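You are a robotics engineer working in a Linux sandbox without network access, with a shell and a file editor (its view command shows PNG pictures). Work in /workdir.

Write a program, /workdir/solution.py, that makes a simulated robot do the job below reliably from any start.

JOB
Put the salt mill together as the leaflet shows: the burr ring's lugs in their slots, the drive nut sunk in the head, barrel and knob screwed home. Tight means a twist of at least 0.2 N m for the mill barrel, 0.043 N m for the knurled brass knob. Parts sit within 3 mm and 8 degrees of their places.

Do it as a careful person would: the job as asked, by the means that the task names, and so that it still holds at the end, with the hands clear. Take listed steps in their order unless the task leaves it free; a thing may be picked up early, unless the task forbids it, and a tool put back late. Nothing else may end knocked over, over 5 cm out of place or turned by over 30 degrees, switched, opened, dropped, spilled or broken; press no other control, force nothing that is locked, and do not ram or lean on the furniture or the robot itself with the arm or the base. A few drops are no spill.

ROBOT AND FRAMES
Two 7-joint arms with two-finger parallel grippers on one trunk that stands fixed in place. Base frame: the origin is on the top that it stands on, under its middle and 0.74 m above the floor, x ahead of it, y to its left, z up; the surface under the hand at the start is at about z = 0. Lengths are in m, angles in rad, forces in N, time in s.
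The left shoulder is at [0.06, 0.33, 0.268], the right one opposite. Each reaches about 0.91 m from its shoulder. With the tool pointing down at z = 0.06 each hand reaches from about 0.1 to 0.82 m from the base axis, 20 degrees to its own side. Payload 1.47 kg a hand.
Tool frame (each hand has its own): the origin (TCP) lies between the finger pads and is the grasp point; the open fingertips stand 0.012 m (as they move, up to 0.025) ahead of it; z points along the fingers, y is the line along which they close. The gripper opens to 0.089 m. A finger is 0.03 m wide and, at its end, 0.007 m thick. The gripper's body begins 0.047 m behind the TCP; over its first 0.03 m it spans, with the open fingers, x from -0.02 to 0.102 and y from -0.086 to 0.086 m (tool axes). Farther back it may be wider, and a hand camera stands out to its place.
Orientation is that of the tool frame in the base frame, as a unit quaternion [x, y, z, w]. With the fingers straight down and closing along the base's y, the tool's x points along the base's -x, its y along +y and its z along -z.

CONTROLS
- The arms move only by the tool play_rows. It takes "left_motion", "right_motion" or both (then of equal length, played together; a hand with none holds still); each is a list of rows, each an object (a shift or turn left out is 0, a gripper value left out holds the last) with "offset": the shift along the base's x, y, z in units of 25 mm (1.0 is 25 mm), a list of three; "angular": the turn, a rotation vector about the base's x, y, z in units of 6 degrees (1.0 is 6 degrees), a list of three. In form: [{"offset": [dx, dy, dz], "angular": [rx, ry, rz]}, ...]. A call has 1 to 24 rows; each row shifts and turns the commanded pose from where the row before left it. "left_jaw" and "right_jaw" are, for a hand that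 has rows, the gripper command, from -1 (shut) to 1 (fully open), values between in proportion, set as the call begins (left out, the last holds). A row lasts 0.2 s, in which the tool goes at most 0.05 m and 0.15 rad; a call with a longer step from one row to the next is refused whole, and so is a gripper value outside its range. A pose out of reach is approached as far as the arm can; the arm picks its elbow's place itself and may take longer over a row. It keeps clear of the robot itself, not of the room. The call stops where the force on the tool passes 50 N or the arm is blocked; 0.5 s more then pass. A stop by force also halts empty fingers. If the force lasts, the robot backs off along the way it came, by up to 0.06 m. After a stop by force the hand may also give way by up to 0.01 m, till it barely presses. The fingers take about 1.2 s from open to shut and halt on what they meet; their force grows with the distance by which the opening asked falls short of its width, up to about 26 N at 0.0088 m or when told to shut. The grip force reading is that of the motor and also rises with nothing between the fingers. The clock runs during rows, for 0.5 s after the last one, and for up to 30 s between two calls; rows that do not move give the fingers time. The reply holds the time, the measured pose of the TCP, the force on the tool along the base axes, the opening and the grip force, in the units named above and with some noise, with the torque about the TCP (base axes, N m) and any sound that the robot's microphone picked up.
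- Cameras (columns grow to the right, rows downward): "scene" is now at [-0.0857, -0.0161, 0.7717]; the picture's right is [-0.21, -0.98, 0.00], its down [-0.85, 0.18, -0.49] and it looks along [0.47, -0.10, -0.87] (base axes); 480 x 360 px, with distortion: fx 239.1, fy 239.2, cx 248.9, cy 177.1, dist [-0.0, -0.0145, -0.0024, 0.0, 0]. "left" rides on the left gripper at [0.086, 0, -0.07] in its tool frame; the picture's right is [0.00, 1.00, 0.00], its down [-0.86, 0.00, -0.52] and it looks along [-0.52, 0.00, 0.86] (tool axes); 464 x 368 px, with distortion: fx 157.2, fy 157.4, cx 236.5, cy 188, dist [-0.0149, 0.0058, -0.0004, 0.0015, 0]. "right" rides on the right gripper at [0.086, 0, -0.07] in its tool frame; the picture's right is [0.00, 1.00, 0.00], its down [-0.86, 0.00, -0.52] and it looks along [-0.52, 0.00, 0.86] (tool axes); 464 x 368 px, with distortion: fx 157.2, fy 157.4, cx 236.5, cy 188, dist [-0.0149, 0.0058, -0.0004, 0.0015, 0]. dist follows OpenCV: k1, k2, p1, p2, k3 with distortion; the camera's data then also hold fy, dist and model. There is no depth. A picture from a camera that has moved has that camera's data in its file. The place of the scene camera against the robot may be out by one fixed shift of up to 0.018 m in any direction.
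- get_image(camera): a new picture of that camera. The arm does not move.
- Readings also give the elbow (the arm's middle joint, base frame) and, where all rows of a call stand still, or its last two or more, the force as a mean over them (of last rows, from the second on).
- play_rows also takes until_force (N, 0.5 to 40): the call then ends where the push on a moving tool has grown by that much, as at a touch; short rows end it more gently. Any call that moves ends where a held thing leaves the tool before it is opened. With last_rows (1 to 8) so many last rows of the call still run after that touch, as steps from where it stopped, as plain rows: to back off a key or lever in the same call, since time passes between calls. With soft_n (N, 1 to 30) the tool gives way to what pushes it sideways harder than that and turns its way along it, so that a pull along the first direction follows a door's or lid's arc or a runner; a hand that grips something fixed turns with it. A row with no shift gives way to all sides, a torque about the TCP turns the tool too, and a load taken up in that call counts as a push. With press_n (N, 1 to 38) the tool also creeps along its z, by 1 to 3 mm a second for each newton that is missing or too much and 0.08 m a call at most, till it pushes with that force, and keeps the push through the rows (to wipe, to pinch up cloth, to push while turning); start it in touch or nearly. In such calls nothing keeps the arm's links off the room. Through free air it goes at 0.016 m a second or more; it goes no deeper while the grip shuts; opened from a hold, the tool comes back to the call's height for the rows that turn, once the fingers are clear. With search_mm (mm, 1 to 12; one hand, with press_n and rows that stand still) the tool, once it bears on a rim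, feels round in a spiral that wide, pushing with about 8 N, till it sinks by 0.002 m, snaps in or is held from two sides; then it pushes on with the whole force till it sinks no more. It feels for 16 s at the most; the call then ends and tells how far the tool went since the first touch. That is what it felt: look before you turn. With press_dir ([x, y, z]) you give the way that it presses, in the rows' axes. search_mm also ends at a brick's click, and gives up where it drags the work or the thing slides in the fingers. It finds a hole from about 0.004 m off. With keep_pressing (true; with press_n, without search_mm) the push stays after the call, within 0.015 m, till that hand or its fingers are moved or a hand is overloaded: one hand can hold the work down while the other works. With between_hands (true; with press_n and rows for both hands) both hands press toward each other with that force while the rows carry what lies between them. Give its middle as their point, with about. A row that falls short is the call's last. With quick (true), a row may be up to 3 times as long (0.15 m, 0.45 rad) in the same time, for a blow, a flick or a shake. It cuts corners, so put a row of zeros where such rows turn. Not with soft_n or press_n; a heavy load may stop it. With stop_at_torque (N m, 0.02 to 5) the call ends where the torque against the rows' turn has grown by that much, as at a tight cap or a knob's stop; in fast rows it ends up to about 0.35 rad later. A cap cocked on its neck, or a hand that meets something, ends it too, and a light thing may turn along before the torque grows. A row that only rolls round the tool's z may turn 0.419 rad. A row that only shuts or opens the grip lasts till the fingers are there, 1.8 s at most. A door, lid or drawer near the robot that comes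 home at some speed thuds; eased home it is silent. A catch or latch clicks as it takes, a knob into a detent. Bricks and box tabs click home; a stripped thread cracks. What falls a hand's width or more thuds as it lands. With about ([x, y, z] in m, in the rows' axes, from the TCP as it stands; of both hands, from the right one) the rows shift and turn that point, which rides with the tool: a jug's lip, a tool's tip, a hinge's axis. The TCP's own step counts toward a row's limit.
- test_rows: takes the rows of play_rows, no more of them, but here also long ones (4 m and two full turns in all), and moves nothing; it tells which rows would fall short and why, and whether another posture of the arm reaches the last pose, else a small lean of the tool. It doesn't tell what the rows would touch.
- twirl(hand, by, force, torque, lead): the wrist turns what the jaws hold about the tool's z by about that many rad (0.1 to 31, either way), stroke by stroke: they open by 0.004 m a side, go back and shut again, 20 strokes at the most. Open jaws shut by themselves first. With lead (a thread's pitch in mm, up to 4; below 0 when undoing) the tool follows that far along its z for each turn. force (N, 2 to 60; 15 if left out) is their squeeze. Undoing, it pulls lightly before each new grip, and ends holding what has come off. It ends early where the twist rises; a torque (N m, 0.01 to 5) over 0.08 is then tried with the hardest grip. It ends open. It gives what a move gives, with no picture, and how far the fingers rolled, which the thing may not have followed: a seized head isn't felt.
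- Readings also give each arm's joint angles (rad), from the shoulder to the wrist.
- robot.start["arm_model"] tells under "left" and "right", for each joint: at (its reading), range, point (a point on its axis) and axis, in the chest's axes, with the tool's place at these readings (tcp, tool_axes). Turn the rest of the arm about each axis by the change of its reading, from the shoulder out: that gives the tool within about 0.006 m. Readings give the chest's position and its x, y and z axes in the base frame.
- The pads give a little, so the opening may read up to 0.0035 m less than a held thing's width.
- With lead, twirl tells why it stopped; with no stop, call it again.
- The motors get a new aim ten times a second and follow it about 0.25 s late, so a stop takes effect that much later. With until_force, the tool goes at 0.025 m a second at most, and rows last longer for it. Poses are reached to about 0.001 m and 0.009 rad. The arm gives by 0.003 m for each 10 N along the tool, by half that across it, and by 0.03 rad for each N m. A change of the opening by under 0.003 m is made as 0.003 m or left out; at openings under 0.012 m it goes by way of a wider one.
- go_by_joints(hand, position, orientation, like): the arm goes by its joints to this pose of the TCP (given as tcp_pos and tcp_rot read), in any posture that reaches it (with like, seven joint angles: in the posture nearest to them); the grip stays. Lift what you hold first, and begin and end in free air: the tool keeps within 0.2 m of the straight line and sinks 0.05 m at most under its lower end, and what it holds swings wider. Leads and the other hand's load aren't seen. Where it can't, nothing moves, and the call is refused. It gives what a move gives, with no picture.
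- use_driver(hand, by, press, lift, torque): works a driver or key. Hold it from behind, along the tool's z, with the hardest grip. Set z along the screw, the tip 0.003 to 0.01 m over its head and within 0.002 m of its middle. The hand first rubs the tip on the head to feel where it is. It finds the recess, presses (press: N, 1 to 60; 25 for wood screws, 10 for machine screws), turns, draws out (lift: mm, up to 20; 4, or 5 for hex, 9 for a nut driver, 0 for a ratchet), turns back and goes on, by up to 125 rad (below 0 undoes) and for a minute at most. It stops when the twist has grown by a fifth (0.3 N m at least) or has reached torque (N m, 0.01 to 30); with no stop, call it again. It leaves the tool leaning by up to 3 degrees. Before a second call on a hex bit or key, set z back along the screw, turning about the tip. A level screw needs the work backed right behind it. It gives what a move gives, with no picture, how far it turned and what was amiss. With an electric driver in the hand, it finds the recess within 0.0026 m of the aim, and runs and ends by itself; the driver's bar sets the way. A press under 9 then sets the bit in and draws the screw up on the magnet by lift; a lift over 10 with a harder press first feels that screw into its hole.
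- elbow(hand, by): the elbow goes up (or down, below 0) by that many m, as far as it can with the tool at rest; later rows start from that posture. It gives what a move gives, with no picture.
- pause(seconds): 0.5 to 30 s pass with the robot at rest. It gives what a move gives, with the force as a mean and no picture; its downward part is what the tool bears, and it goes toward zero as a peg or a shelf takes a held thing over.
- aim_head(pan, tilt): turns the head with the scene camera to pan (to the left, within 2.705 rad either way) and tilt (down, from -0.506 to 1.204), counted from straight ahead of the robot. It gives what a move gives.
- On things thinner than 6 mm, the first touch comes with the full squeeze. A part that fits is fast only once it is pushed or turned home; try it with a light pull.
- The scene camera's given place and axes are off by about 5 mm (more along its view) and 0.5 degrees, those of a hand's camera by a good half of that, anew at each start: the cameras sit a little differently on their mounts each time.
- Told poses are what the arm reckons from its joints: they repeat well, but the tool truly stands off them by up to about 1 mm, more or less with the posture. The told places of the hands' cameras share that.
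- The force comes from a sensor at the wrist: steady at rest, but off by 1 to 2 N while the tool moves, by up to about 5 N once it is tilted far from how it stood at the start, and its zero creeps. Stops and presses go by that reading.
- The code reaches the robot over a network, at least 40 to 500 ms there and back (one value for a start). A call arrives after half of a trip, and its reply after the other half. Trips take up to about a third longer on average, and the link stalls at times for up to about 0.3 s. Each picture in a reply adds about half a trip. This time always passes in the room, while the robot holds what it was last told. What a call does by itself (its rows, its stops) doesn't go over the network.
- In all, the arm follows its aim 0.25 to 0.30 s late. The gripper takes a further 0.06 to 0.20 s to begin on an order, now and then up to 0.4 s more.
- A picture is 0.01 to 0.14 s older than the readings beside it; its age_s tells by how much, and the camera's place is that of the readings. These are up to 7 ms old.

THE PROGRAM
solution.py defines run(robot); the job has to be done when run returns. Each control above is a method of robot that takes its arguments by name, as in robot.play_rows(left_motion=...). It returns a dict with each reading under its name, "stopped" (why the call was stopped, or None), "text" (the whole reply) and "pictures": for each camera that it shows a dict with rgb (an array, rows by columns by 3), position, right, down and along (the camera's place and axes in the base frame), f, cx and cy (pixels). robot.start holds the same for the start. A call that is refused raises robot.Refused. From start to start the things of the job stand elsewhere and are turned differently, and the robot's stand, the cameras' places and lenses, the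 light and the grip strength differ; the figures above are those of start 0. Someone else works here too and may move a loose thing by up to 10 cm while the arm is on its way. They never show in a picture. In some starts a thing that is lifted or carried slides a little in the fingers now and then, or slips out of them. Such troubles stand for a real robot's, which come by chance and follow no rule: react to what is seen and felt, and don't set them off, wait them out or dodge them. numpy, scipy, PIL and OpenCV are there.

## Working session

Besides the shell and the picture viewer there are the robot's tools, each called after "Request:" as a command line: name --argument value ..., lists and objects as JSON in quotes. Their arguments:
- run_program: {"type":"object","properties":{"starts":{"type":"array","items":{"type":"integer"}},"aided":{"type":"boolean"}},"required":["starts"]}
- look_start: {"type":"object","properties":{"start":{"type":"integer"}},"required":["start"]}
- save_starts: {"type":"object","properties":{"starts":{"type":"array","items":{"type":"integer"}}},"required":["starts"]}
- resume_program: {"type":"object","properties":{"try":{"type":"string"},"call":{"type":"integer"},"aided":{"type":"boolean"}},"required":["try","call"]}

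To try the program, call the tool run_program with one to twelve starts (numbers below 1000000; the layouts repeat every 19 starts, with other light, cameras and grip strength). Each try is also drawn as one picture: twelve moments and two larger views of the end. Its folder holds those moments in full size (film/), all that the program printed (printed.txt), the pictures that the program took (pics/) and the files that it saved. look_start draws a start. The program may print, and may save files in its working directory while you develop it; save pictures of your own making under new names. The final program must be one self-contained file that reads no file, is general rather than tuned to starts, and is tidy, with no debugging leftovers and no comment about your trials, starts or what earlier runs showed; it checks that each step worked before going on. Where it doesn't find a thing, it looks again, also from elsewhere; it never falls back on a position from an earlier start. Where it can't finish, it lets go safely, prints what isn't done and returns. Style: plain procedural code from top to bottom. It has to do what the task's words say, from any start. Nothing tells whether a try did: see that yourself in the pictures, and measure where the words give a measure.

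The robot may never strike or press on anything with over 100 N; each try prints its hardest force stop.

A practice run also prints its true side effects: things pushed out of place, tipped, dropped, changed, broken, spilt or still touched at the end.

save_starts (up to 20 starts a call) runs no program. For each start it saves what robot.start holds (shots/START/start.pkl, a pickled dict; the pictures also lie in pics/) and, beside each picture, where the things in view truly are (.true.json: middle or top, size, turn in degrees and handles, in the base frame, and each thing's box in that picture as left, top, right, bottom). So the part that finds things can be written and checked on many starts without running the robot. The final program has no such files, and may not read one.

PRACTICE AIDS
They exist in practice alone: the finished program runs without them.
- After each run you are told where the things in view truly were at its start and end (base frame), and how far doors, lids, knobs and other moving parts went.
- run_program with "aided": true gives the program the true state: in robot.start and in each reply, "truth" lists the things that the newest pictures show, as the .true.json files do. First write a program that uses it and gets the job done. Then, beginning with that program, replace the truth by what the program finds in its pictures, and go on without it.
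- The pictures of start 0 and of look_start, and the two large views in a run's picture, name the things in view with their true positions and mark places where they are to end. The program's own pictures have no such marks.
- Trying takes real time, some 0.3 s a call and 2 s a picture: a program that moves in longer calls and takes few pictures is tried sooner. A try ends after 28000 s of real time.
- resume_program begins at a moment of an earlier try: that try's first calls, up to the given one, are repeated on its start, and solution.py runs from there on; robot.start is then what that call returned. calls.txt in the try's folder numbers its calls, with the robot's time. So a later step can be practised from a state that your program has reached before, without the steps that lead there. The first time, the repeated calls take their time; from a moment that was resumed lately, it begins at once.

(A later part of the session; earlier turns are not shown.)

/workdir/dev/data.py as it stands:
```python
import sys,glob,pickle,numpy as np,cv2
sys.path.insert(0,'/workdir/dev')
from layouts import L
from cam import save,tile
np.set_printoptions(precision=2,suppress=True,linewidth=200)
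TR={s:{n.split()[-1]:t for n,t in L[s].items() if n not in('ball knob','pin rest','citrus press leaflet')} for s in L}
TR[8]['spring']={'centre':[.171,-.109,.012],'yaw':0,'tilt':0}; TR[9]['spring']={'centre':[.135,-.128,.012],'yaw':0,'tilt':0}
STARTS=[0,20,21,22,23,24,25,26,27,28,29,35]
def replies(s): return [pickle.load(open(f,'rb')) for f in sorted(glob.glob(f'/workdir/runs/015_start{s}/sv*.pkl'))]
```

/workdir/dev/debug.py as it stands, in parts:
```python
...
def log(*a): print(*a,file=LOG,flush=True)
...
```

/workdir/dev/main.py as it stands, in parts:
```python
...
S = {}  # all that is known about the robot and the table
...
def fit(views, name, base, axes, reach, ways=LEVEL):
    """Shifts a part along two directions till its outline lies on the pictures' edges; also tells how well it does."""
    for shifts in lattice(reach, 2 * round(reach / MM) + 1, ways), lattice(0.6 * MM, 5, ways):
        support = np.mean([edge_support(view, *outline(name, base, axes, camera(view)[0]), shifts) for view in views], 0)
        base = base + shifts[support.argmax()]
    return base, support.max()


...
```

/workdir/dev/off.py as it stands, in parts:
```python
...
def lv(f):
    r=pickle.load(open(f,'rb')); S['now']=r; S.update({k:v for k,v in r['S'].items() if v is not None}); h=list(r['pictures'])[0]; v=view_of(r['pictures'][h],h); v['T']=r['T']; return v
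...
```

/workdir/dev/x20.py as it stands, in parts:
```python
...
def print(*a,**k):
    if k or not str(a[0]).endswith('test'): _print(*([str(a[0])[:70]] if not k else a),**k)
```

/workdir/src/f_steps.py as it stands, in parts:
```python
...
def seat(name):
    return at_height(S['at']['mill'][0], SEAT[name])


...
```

```bash
cd /workdir; cat > /tmp/a.py <<'E'
import glob,re
for f in sorted(glob.glob('/workdir/runs/019_*/log.txt')+glob.glob('/workdir/runs/020_*/log.txt')):
    rnd=False; last=None; seen=set()
    for l in open(f):
        if 'look_round' in l: rnd=True
        if ' cand ' in l and rnd: last=l.strip(); rnd=False
        if l.startswith('PRE') and last and 'spindle' not in last:
            k=last[last.index('('):]+l.split('yaw')[1][:3]
            if k not in seen and last.split()[1]==l.split()[1]: print(f.split('start')[1][:2],re.sub(r'\[.*?\]|q \S+','',last)[5:],'| pre',l.split('oblique')[1].strip())
            seen.add(k); last=None
E
python /tmp/a.py; cat > /tmp/a.py <<'E'
exec(open('/workdir/dev/off.py').read())
R={}
for f in sorted(glob.glob('/workdir/runs/0[12][890]_*/*_[234]_check_before_lowering.pkl')):
    v=lv(f); t=v['T']['spindle']; R.setdefault((len(S['done']),t['tilt']<3 and t['foot_top_z'][0]<.006),[]).append(round(float(fit([v],'spindle',seat('spindle'),np.eye(3),.003)[1]),2))
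for k in R: print(k,sorted(R[k]))
E
python /tmp/a.py
```

```text
12 ring  lean 90 sc 0.92 su 0.64  (185,66 y36 t90 z-1) | pre [-1.16  0.39  0.04] 0.56
12 ring  lean 90 sc 0.94 su 0.58  (249,30 y-135 t90 z0) | pre [0.88 0.41 1.12] 0.65
12 ring  lean 0 sc 1.02 su 0.65  (239,40 y121 t0 z0) | pre [ 0.13  0.47 -0.1 ] 0.56
12 ring  lean 0 sc 1.00 su 0.65  (240,41 y120 t0 z0) | pre [-0.52  0.75  0.4 ] 0.55
12 ring  lean 0 sc 1.01 su 0.66  (240,42 y110 t0 z0) | pre [-0.18  0.72  0.15] 0.55
17 foot  lean 0 sc 1.10 su 0.45  (238,-208 y-161 t0 z0) | pre [-0.13 -0.27  0.05] 0.45
17 barrel  lean 0 sc 0.64 su 0.46  (342,-290 y104 t0 z0) | pre [ 0.29  0.08 -0.  ] 0.53
17 barrel  lean 0 sc 0.62 su 0.44  (366,-182 y130 t0 z0) | pre [-0.11 -0.41 -0.  ] 0.51
17 barrel  lean 0 sc 0.61 su 0.44  (365,-182 y124 t0 z0) | pre [-0.26 -0.15  0.  ] 0.50
17 nut  lean 0 sc 1.12 su 0.51  (330,-86 y91 t0 z0) | pre [-0.6  -0.01  0.  ] 0.57
2/ spring  lean 90 sc 0.83 su 0.31  (421,120 y18 t90 z0) | pre [ 0.01  1.04 -0.01] 0.42
42 foot  lean 180 sc 1.04 su 0.60  (411,-33 y116 t180 z0) | pre [-0.43  0.7  -0.55] 0.64
42 foot  lean 0 sc 1.06 su 0.50  (386,57 y-94 t0 z0) | pre [-0.42  0.73 -0.  ] 0.51
42 ring  lean 0 sc 0.65 su 0.39  (485,-163 y-102 t160 z-1) | pre [-7.9   4.77  6.19] 0.24
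42 ring  lean 0 sc 0.74 su 0.41  (485,-163 y-102 t160 z-1) | pre [-8.83  4.45  6.9 ] 0.22
42 ring  lean 0 sc 0.79 su 0.42  (485,-163 y-102 t160 z-1) | pre [-0.08  1.72  0.06] 0.24
42 ring  lean 180 sc 0.77 su 0.66  (271,150 y61 t180 z0) | pre [-0.08  0.66 -0.11] 0.66
42 ring  lean 90 sc 0.94 su 0.47  (257,142 y12 t90 z0) | pre [-7.42  1.28  5.77] 0.30
42 ring  lean 90 sc 0.91 su 0.46  (257,142 y12 t90 z0) | pre [-0.14  0.98 -0.14] 0.66
42 ring  lean 180 sc 0.80 su 0.66  (274,152 y-151 t180 z0) | pre [-0.31  0.44 -0.39] 0.69
42 ring  lean 90 sc 0.97 su 0.59  (256,149 y102 t90 z-8) | pre [-2.75  0.66  2.15] 0.46
43 ring  lean 90 sc 0.74 su 0.62  (298,-195 y67 t90 z0) | pre [-0.39  0.24 -0.39] 0.69
43 ring  lean 90 sc 0.93 su 0.59  (329,-200 y5 t90 z0) | pre [-0.2   0.28 -0.25] 0.63
43 ring  lean 90 sc 1.01 su 0.63  (329,-239 y153 t90 z-8) | pre [0.27 0.23 0.35] 0.59
43 ring  lean 0 sc 1.13 su 0.66  (332,-209 y163 t0 z0) | pre [ 0.18  0.66 -0.14] 0.55
43 nut  lean 90 sc 0.90 su 0.61  (250,-162 y-6 t90 z0) | pre [-0.33  0.56  0.26] 0.56
43 nut  lean 0 sc 1.11 su 0.55  (350,-60 y-136 t180 z0) | pre [0.21 0.37 0.  ] 0.61
53 spring  lean 0 sc 0.93 su 0.62  (422,-354 y-119 t0 z0) | pre [-1.34 -0.17  1.05] 0.40
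53 ring  lean 90 sc 1.09 su 0.51  (324,-140 y-160 t90 z-2) | pre [-1.27  0.63 -0.04] 0.49
53 ring  lean 90 sc 1.02 su 0.54  (337,-143 y-14 t90 z-2) | pre [-2.43  0.09  1.9 ] 0.35
53 ring  lean 0 sc 1.11 su 0.59  (340,-130 y-7 t0 z0) | pre [ 0.47  0.47 -0.37] 0.50
(2, True) [0.32, 0.32, 0.33, 0.34, 0.36, 0.36, 0.36, 0.36, 0.37, 0.38, 0.4, 0.42, 0.42, 0.45, 0.46, 0.49, 0.49, 0.5, 0.56]
(3, True) [0.26, 0.32, 0.33, 0.34, 0.35, 0.35, 0.36, 0.37, 0.39, 0.4, 0.42, 0.42, 0.43, 0.43, 0.44, 0.46, 0.46, 0.47, 0.48]
(4, True) [0.16, 0.16, 0.16, 0.17, 0.18, 0.18, 0.19, 0.19, 0.2, 0.2, 0.2, 0.21, 0.21, 0.23]
(3, False) [0.08, 0.14, 0.18]
(4, False) [0.27]
```

```bash
cd /workdir && ls -la . src dev runs | head -100 && wc -l src/*
```

```text
.:
total 108
drwxr-xr-x  8 agent agent  4096 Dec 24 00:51 .
drwxr-xr-x 22 root  root   4096 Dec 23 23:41 ..
drwxr-xr-x  3 agent agent  4096 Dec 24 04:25 dev
drwxr-xr-x  2 agent agent  4096 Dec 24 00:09 pics
drwxr-xr-x 76 agent agent  4096 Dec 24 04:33 runs
drwxr-xr-x 21 agent agent  4096 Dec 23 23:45 shots
-rw-r--r--  1 agent agent 67199 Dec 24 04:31 solution.py
drwxr-xr-x  2 agent agent  4096 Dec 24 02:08 src
drwxr-xr-x  3 agent agent  4096 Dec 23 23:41 start0

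dev:
total 49880
drwxr-xr-x 3 agent agent     4096 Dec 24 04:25 .
drwxr-xr-x 8 agent agent     4096 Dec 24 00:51 ..
drwxr-xr-x 2 agent agent     4096 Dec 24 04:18 H
-rw-r--r-- 1 agent agent 12707987 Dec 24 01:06 S21.pkl
-rw-r--r-- 1 agent agent 12707987 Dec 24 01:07 S22.pkl
-rw-r--r-- 1 agent agent 12707987 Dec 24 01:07 S25.pkl
-rw-r--r-- 1 agent agent 12707987 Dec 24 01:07 S28.pkl
-rw-r--r-- 1 agent agent     1998 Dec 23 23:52 base0.py
-rw-r--r-- 1 agent agent     4490 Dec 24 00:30 base1.py
-rwxr-xr-x 1 agent agent      191 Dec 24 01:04 build.sh
-rw-r--r-- 1 agent agent     2137 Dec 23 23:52 cam.py
-rw-r--r-- 1 agent agent      587 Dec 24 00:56 data.py
-rw-r--r-- 1 agent agent     3946 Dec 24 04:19 debug.py
-rw-r--r-- 1 agent agent      344 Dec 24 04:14 ed.py
-rw-r--r-- 1 agent agent     1849 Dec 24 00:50 kin.py
-rw-r--r-- 1 agent agent     1013 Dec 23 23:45 layouts.py
-rw-r--r-- 1 agent agent    10397 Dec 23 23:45 layouts.txt
-rw-r--r-- 1 agent agent      810 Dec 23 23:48 leaf.py
-rw-r--r-- 1 agent agent      485 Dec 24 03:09 m.sh
-rw-r--r-- 1 agent agent    61727 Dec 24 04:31 main.py
-rw-r--r-- 1 agent agent      978 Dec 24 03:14 md.py
-rw-r--r-- 1 agent agent    10574 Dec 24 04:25 mock.py
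-rw-r--r-- 1 agent agent     1082 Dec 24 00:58 mounts.pkl
-rw-r--r-- 1 agent agent     3004 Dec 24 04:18 off.py
-rw-r--r-- 1 agent agent     1891 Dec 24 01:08 plan_test.py
-rw-r--r-- 1 agent agent      392 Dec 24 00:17 sheet.py
-rw-r--r-- 1 agent agent      637 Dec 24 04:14 slides.py
-rw-r--r-- 1 agent agent     2035 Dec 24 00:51 survey_run.py
-rw-r--r-- 1 agent agent     2095 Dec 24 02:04 t1.py
-rw-r--r-- 1 agent agent      329 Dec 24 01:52 t2.py
-rw-r--r-- 1 agent agent      786 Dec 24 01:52 t3.py
-rw-r--r-- 1 agent agent     1196 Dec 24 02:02 t4.py
-rw-r--r-- 1 agent agent     1694 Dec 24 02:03 t5.py
-rw-r--r-- 1 agent agent      274 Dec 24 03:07 t6.py
-rw-r--r-- 1 agent agent      670 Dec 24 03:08 t7.py
-rw-r--r-- 1 agent agent     1229 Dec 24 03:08 t8.py
-rw-r--r-- 1 agent agent      977 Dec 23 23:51 v1.py
-rw-r--r-- 1 agent agent      366 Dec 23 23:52 v2.py
-rw-r--r-- 1 agent agent      201 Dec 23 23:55 v3.py
-rw-r--r-- 1 agent agent      939 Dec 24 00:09 v4.py
-rw-r--r-- 1 agent agent     3111 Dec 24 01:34 x17.py
-rw-r--r-- 1 agent agent     1526 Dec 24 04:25 x20.py

runs:
total 396
drwxr-xr-x 76 agent agent  4096 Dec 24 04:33 .
drwxr-xr-x  8 agent agent  4096 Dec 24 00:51 ..
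drwxr-xr-x  3 agent agent  4096 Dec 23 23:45 002_start1
drwxr-xr-x  4 agent agent  4096 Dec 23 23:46 003_start0
drwxr-xr-x  4 agent agent  4096 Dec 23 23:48 004_start0
drwxr-xr-x  4 agent agent  4096 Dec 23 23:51 005_start0
drwxr-xr-x  4 agent agent  4096 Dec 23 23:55 006_start0
drwxr-xr-x  4 agent agent  4096 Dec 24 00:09 007_start0
drwxr-xr-x  4 agent agent  4096 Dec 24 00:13 008_start16
drwxr-xr-x  4 agent agent  4096 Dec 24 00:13 008_start2
drwxr-xr-x  4 agent agent  4096 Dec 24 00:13 008_start7
drwxr-xr-x  4 agent agent  4096 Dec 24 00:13 008_start8
drwxr-xr-x  4 agent agent  4096 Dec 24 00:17 009_start0
drwxr-xr-x  4 agent agent  4096 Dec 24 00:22 010_start0
drwxr-xr-x  4 agent agent  4096 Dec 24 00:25 011_start0
drwxr-xr-x  4 agent agent  4096 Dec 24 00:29 012_start0
drwxr-xr-x  4 agent agent  4096 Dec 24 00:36 013_start0
drwxr-xr-x  4 agent agent  4096 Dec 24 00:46 014_start0
drwxr-xr-x  4 agent agent  4096 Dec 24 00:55 015_start0
drwxr-xr-x  4 agent agent  4096 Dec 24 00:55 015_start20
drwxr-xr-x  4 agent agent  4096 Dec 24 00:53 015_start21
drwxr-xr-x  4 agent agent  4096 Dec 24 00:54 015_start22
drwxr-xr-x  4 agent agent  4096 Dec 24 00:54 015_start23
drwxr-xr-x  4 agent agent  4096 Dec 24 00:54 015_start24
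drwxr-xr-x  4 agent agent  4096 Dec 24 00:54 015_start25
drwxr-xr-x  4 agent agent  4096 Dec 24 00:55 015_start26
drwxr-xr-x  4 agent agent  4096 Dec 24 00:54 015_start27
drwxr-xr-x  4 agent agent  4096 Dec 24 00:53 015_start28
drwxr-xr-x  4 agent agent  4096 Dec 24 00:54 015_start29
drwxr-xr-x  4 agent agent  4096 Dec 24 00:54 015_start35
drwxr-xr-x  4 agent agent  4096 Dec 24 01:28 016_start0
drwxr-xr-x  4 agent agent  4096 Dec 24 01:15 016_start21
drwxr-xr-x  4 agent agent  4096 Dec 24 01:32 016_start23
drwxr-xr-x  4 agent agent  4096 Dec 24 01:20 016_start25
drwxr-xr-x  4 agent agent  4096 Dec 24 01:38 017_start21
drwxr-xr-x  4 agent agent  4096 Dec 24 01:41 017_start23
drwxr-xr-x  4 agent agent  4096 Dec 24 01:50 017_start24
drwxr-xr-x  4 agent agent  4096 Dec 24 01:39 017_start25
drwxr-xr-x  4 agent agent  4096 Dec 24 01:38 017_start26
drwxr-xr-x  4 agent agent  4096 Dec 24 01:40 017_start27
   66 src/a_head.py
  115 src/b_robot.py
  154 src/c_vision.py
  179 src/d_find.py
  180 src/e_plan.py
  609 src/f_steps.py
   69 src/p_parts.py
 1372 total
```

```bash
cd /workdir && cat src/a_head.py src/p_parts.py src/b_robot.py
```

```text
"""Assembles the salt mill in the leaflet's order.

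The right hand finds the parts with its camera, sets the foot on a free spot and builds on it.
The left hand fetches what the right one cannot reach and holds the head while the knob is tightened.
Lengths are in m and angles in degrees unless said otherwise; joint angles are in rad.
"""
import cv2
import numpy as np
from scipy import ndimage, optimize
from scipy.spatial.transform import Rotation

MM = 0.001
UP = np.array([0.0, 0.0, 1.0])
LEVEL = np.eye(3)[:2]
HANDS = ('left', 'right')
S = {}  # all that is known about the robot and the table


# ---------------------------------------------------------------- geometry

def turned(vector):
    """The rotation matrix of a rotation vector in rad."""
    return cv2.Rodrigues(np.asarray(vector, float))[0]


def turn_of(R):
    return Rotation.from_matrix(R).as_rotvec()


def about_z(angle):
    return turned(UP * np.radians(angle))


def tool(yaw, tilt=0.0):
    """Tool axes: fingers down, leaning by tilt toward the camera's side, then turned by yaw."""
    return about_z(yaw) @ np.diag([-1.0, 1.0, -1.0]) @ turned([0, -np.radians(tilt), 0])


def leaning(direction, lean):
    """The axes of a part whose top leans over toward this direction."""
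    return about_z(direction) @ turned([0, np.radians(lean), 0])


def yaw_of(R):
    return np.degrees(np.arctan2(-R[0, 1], R[1, 1]))


def heading(v):
    return np.degrees(np.arctan2(v[1], v[0]))


def wrapped(angle, period=360):
    return (angle + period / 2) % period - period / 2


def at_height(p, z):
    return np.array([p[0], p[1], z])


def norm(v):
    return np.linalg.norm(v, axis=-1)


def finger_end(width):
    """How far the fingers end ahead of the TCP at this opening."""
    return np.sqrt(0.055 ** 2 - (width / 2 - 0.009) ** 2) - 0.030


# ---------------------------------------------------------------- the parts, in the leaflet's order

STEPS = ['foot', 'spindle', 'spring', 'ring', 'barrel', 'screwing of the barrel', 'band', 'bush', 'head', 'nut',
         'knob', 'screwing of the knob']

# Half cross-sections as (radius, height) in mm.
PROFILE = {name: np.array(points) * MM for name, points in {
    'foot': [(0, 0), (29, 0), (29, 18), (20.5, 18), (20.5, 30), (17.7, 30), (17.7, 14), (10.7, 14), (10.7, 4), (0, 4)],
    'spindle': [(0, 0), (9.8, 0), (9.8, 9), (5.5, 24), (2.6, 24), (2.6, 161), (1.5, 163), (0, 163)],
    'spring': [(4.4, 0), (6, 0), (6, 24), (4.4, 24)],
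    'ring': [(10.5, 0), (16.3, 0), (16.3, 28), (6.8, 28), (6.8, 14)],
    'barrel': [(22, 0), (28.6, 0), (28.6, 12), (25.3, 35), (25.1, 62), (27.3, 80), (27.2, 85), (22.2, 85), (22.2, 97),
               (15.3, 97), (15.3, 30)],
    'band': [(22.9, 0), (27.3, 0), (27.3, 8), (22.9, 8)],
    'bush': [(4, 0), (14.7, 0), (14.7, 8), (17.9, 8), (17.9, 18), (4, 18)],
    'head': [(23, 0), (27.5, 0), (29.2, 8), (29, 18), (25.5, 28), (19, 37), (10.3, 37), (10.3, 31), (4, 31),
             (4, 14), (23, 14)],
    'nut': [(3, 0), (10, 0), (10, 14), (3, 14)],
    'knob': [(2.3, 0), (7.8, 0), (10.6, 5), (10.6, 12), (9.3, 16), (5, 20), (0, 20), (0, 11), (2.3, 11)],
}.items()}
RADIUS = {name: points[:, 0].max() for name, points in PROFILE.items()}
HEIGHT = {name: points[:, 1].max() for name, points in PROFILE.items()}

# Height of each part's underside in the finished mill.
SEAT = {'foot': 0.0, 'spindle': 0.004, 'spring': 0.028, 'ring': 0.014, 'barrel': 0.018, 'band': 0.103,
        'bush': 0.107, 'head': 0.111, 'nut': 0.142, 'knob': 0.156}

# How far above its seat a part may stop when it is lowered, before it is turned.
SLACK = {'spindle': 0.005, 'spring': 0.012, 'ring': 0.018, 'barrel': 0.007, 'band': 0.004, 'bush': 0.004,
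         'head': 0.0022, 'nut': 0.013, 'knob': 0.008}
BARREL_TORQUE, KNOB_TORQUE = 0.26, 0.075  # N m, with a margin over what counts as tight
EMPTY = 0.0025  # shut fingers that are closer than this hold nothing
FULL_STROKE = 285  # what the wrist can turn in one go
SLANT = 38  # the tool's tilt with which the spindle passes the palm while a part is lowered to the foot

# Width where a part is gripped, and the height of the fingers' ends on it.
GRIP = {'foot': (0.058, 0.004), 'spindle': (0.005, 0.100), 'spring': (0.0115, 0.011), 'ring': (0.032, 0.0195),
        'barrel': (0.043, 0.087), 'band': (0.054, 0.002), 'bush': (0.035, 0.0095), 'head': (0.057, 0.004),
        'nut': (0.019, 0.0075), 'knob': (0.0206, 0.004)}

# The leans at which each part can rest on the table.
LEANS = {'foot': (0, 90, 125, 180), 'spindle': (90, 93), 'spring': (0, 90), 'ring': (0, 90, 180), 'barrel': (0, 92, 180),
         'band': (0, 90), 'bush': (0, 61, 90, 180), 'head': (0, 84, 116, 180), 'nut': (0, 90), 'knob': (0, 88, 132, 180)}
HALF_WAY = {'head': 116, 'spindle': 93}  # leans, other than 90, at which a part is laid down so that it stays
PROPPED = (60, 65, 70, 74, 78, 81, 84, 87, 90, 93, 96, 99)  # leans of a spindle that has fallen onto other things
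PLATE, SADDLES = 0.007, 0.0172  # how far the plate of the spindle's rest, and its saddles, raise a part

# Width and height of the place where a part that has fallen over is gripped.
BELLY = {'foot': (0.058, 0.013), 'spindle': (0.005, 0.100), 'spring': (0.0115, 0.020), 'ring': (0.032, 0.026),
         'barrel': (0.050, 0.052), 'band': (0.053, 0.004), 'bush': (0.035, 0.015), 'head': (0.056, 0.015),
         'nut': (0.021, 0.010), 'knob': (0.0206, 0.012)}

# The same for gripping it from any side, only to get it out of a tight place.
ANYHOW = {name: (min(np.hypot(2 * RADIUS[name], HEIGHT[name]), 0.072), HEIGHT[name] / 2) for name in PROFILE}
ANYHOW['spindle'] = 0.02, 0.06
LONG = ('spindle', 'spring', 'barrel')  # these line up with the fingers as they shut

# Straight edges that show how a part is turned: the angle after which they repeat, and their ends in mm.
MARKS = {'ring': (180, [((17, 3.5, 14), (20.5, 3.5, 14)), ((20.5, 3.5, 14), (20.5, 0, 14))]),
         'nut': (60, [((9.5, 0, 14), (9.5, 5.3, 14))])}
NUT_FLAT = [((-9.5, 0, 0), (-9.5, 5.5, 0)), ((-9.5, 5.5, 0), (-9.5, 5.5, 7)), ((-9.5, 5.5, 7), (-9.5, 5.5, 14)),
            ((-9.5, 5.5, 14), (-9.5, 0, 14))]  # all that shows of a nut on its side; the other faces mirror the table


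def lowest_point(name, axes):
    """How far a part with these axes reaches below the middle of its underside."""
    return (PROFILE[name] @ [norm(axes[:2, 2]), -axes[2, 2]]).max()


# ---------------------------------------------------------------- the arms

def call(control, **arguments):
    reply = getattr(S['robot'], control)(**arguments)
    if 'right_tcp_pos' in reply:
        S['now'] = reply
    return reply


def pose(hand='right'):
    return np.array(S['now'][hand + '_tcp_pos']), Rotation.from_quat(S['now'][hand + '_tcp_rot']).as_matrix()


def joints(hand='right'):
    return np.array(S['now'][hand + '_joint angles'])


def stand(hand='right'):
    """Where the arm stands on the table."""
    return at_height(S['arm'][hand]['point'][0], 0)


def forward(hand, q):
    """The TCP, the tool axes, and each joint's point and axis for these joint angles."""
    arm = S['arm'][hand]
    R, shift, points, axes = np.eye(3), np.array(S['now']['chest position']), [], []
    for point, axis, change in zip(arm['point'], arm['axis'], q - arm['at']):
        points.append(R @ point + shift)
        axes.append(R @ axis)
        R = R @ turned(axis * change)
        shift = points[-1] - R @ point
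    return R @ arm['tcp'] + shift, R @ arm['tool_axes'].T, np.array(points), np.array(axes)


def inverse(hand, p, R, near=None):
    """Joint angles for a pose, with the elbow upright and some room to the limits; None if there are none."""
    arm = S['arm'][hand]
    side = np.sign(arm['axis'][0][2])
    bearing = heading(p - 0.2 * R[:, 2] - arm['point'][0])
    q = near
    if q is None:
        q = np.radians([side * bearing, 0, 0, 115, 0, 70, side * wrapped(bearing - yaw_of(R) + 180)])
    for _ in range(30):
        tcp, axes, points, pins = forward(hand, q)
        error = np.r_[p - tcp, 0.2 * turn_of(R @ axes.T)]
        if norm(error) < 0.3 * MM:
            return q
        J = np.c_[np.cross(pins, tcp - points), 0.2 * pins].T * [1, 1, 0, 1, 1, 1, 1]
        step = J.T @ np.linalg.solve(J @ J.T + 1e-4 * np.eye(6), error)
        q = np.clip(q + step / max(1, abs(step).max() / 0.4), arm['range'][:, 0] + 0.03, arm['range'][:, 1] - 0.03)
    return None


def rows_through(poses):
    return [{'offset': list((b[0] - a[0]) / 0.025), 'angular': list(np.degrees(turn_of(b[1] @ a[1].T)) / 6)}
            for a, b in zip(poses, poses[1:])]


def follow(path, hand='right', **stops):
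    """Moves through a list of poses. True if one of the asked-for stops ended it; any other stop is an error."""
    for first in range(0, len(path), 24):
        poses = [S['aim'][hand]] + path[first:first + 24]
        reply = call('play_rows', **{hand + '_motion': rows_through(poses)}, **stops)
        why = reply['stopped'] or ('a pose is out of reach' if 'out of reach' in reply['text'] else '')
        S['aim'][hand] = pose(hand) if why else poses[-1]
        if "row's line" in why:
            start, way = poses[0][0], poses[-1][0] - poses[0][0]
            S['aim'][hand] = start + way * ((pose(hand)[0] - start) @ way) / (way @ way), poses[-1][1]
        if 'asked' in why:
            return True
        if why:
            raise RuntimeError(why)
    return False


def straight(start, goal, step=0.045):
    way, turn = goal[0] - start[0], turn_of(goal[1] @ start[1].T)
    count = int(max(norm(way) / step, norm(turn) / 0.14)) + 1
    return [(start[0] + way * k / count, turned(turn * k / count) @ start[1]) for k in range(1, count + 1)]


def move_to(p, hand='right', step=0.045, **stops):
    return follow(straight(S['aim'][hand], (p, S['aim'][hand][1]), step), hand, **stops)


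def move_by(way, hand='right', step=0.02, **stops):
    return move_to(S['aim'][hand][0] + way, hand, step, **stops)


def twist(angle, step, sink=0.0, centre=None, **stops):
    """Turns the right hand clockwise, seen from above, about an upright axis, sinking as it goes."""
    p, R = S['aim']['right']
    centre = p if centre is None else centre
    shares = np.linspace(0, 1, int(abs(angle) / step) + 2)[1:]
    return follow([(centre + about_z(-angle * k) @ (p - centre) - sink * k * UP, about_z(-angle * k) @ R)
                   for k in shares], **stops)


def set_jaws(width, hand='right'):
    call('play_rows', **{hand + '_motion': [{}], hand + '_jaw': float(np.clip(width / 0.0445 - 1, -1, 1))})


def opening(hand='right'):
    return S['now'][hand + '_width']


def force(hand='right'):
    return np.array(S['now'][hand + '_wrist_force'])


def tested(path, hand):
    """What the robot says about its reach along a path."""
    return call('test_rows', **{hand + '_motion': rows_through([S['aim'][hand]] + path)})['text']
```

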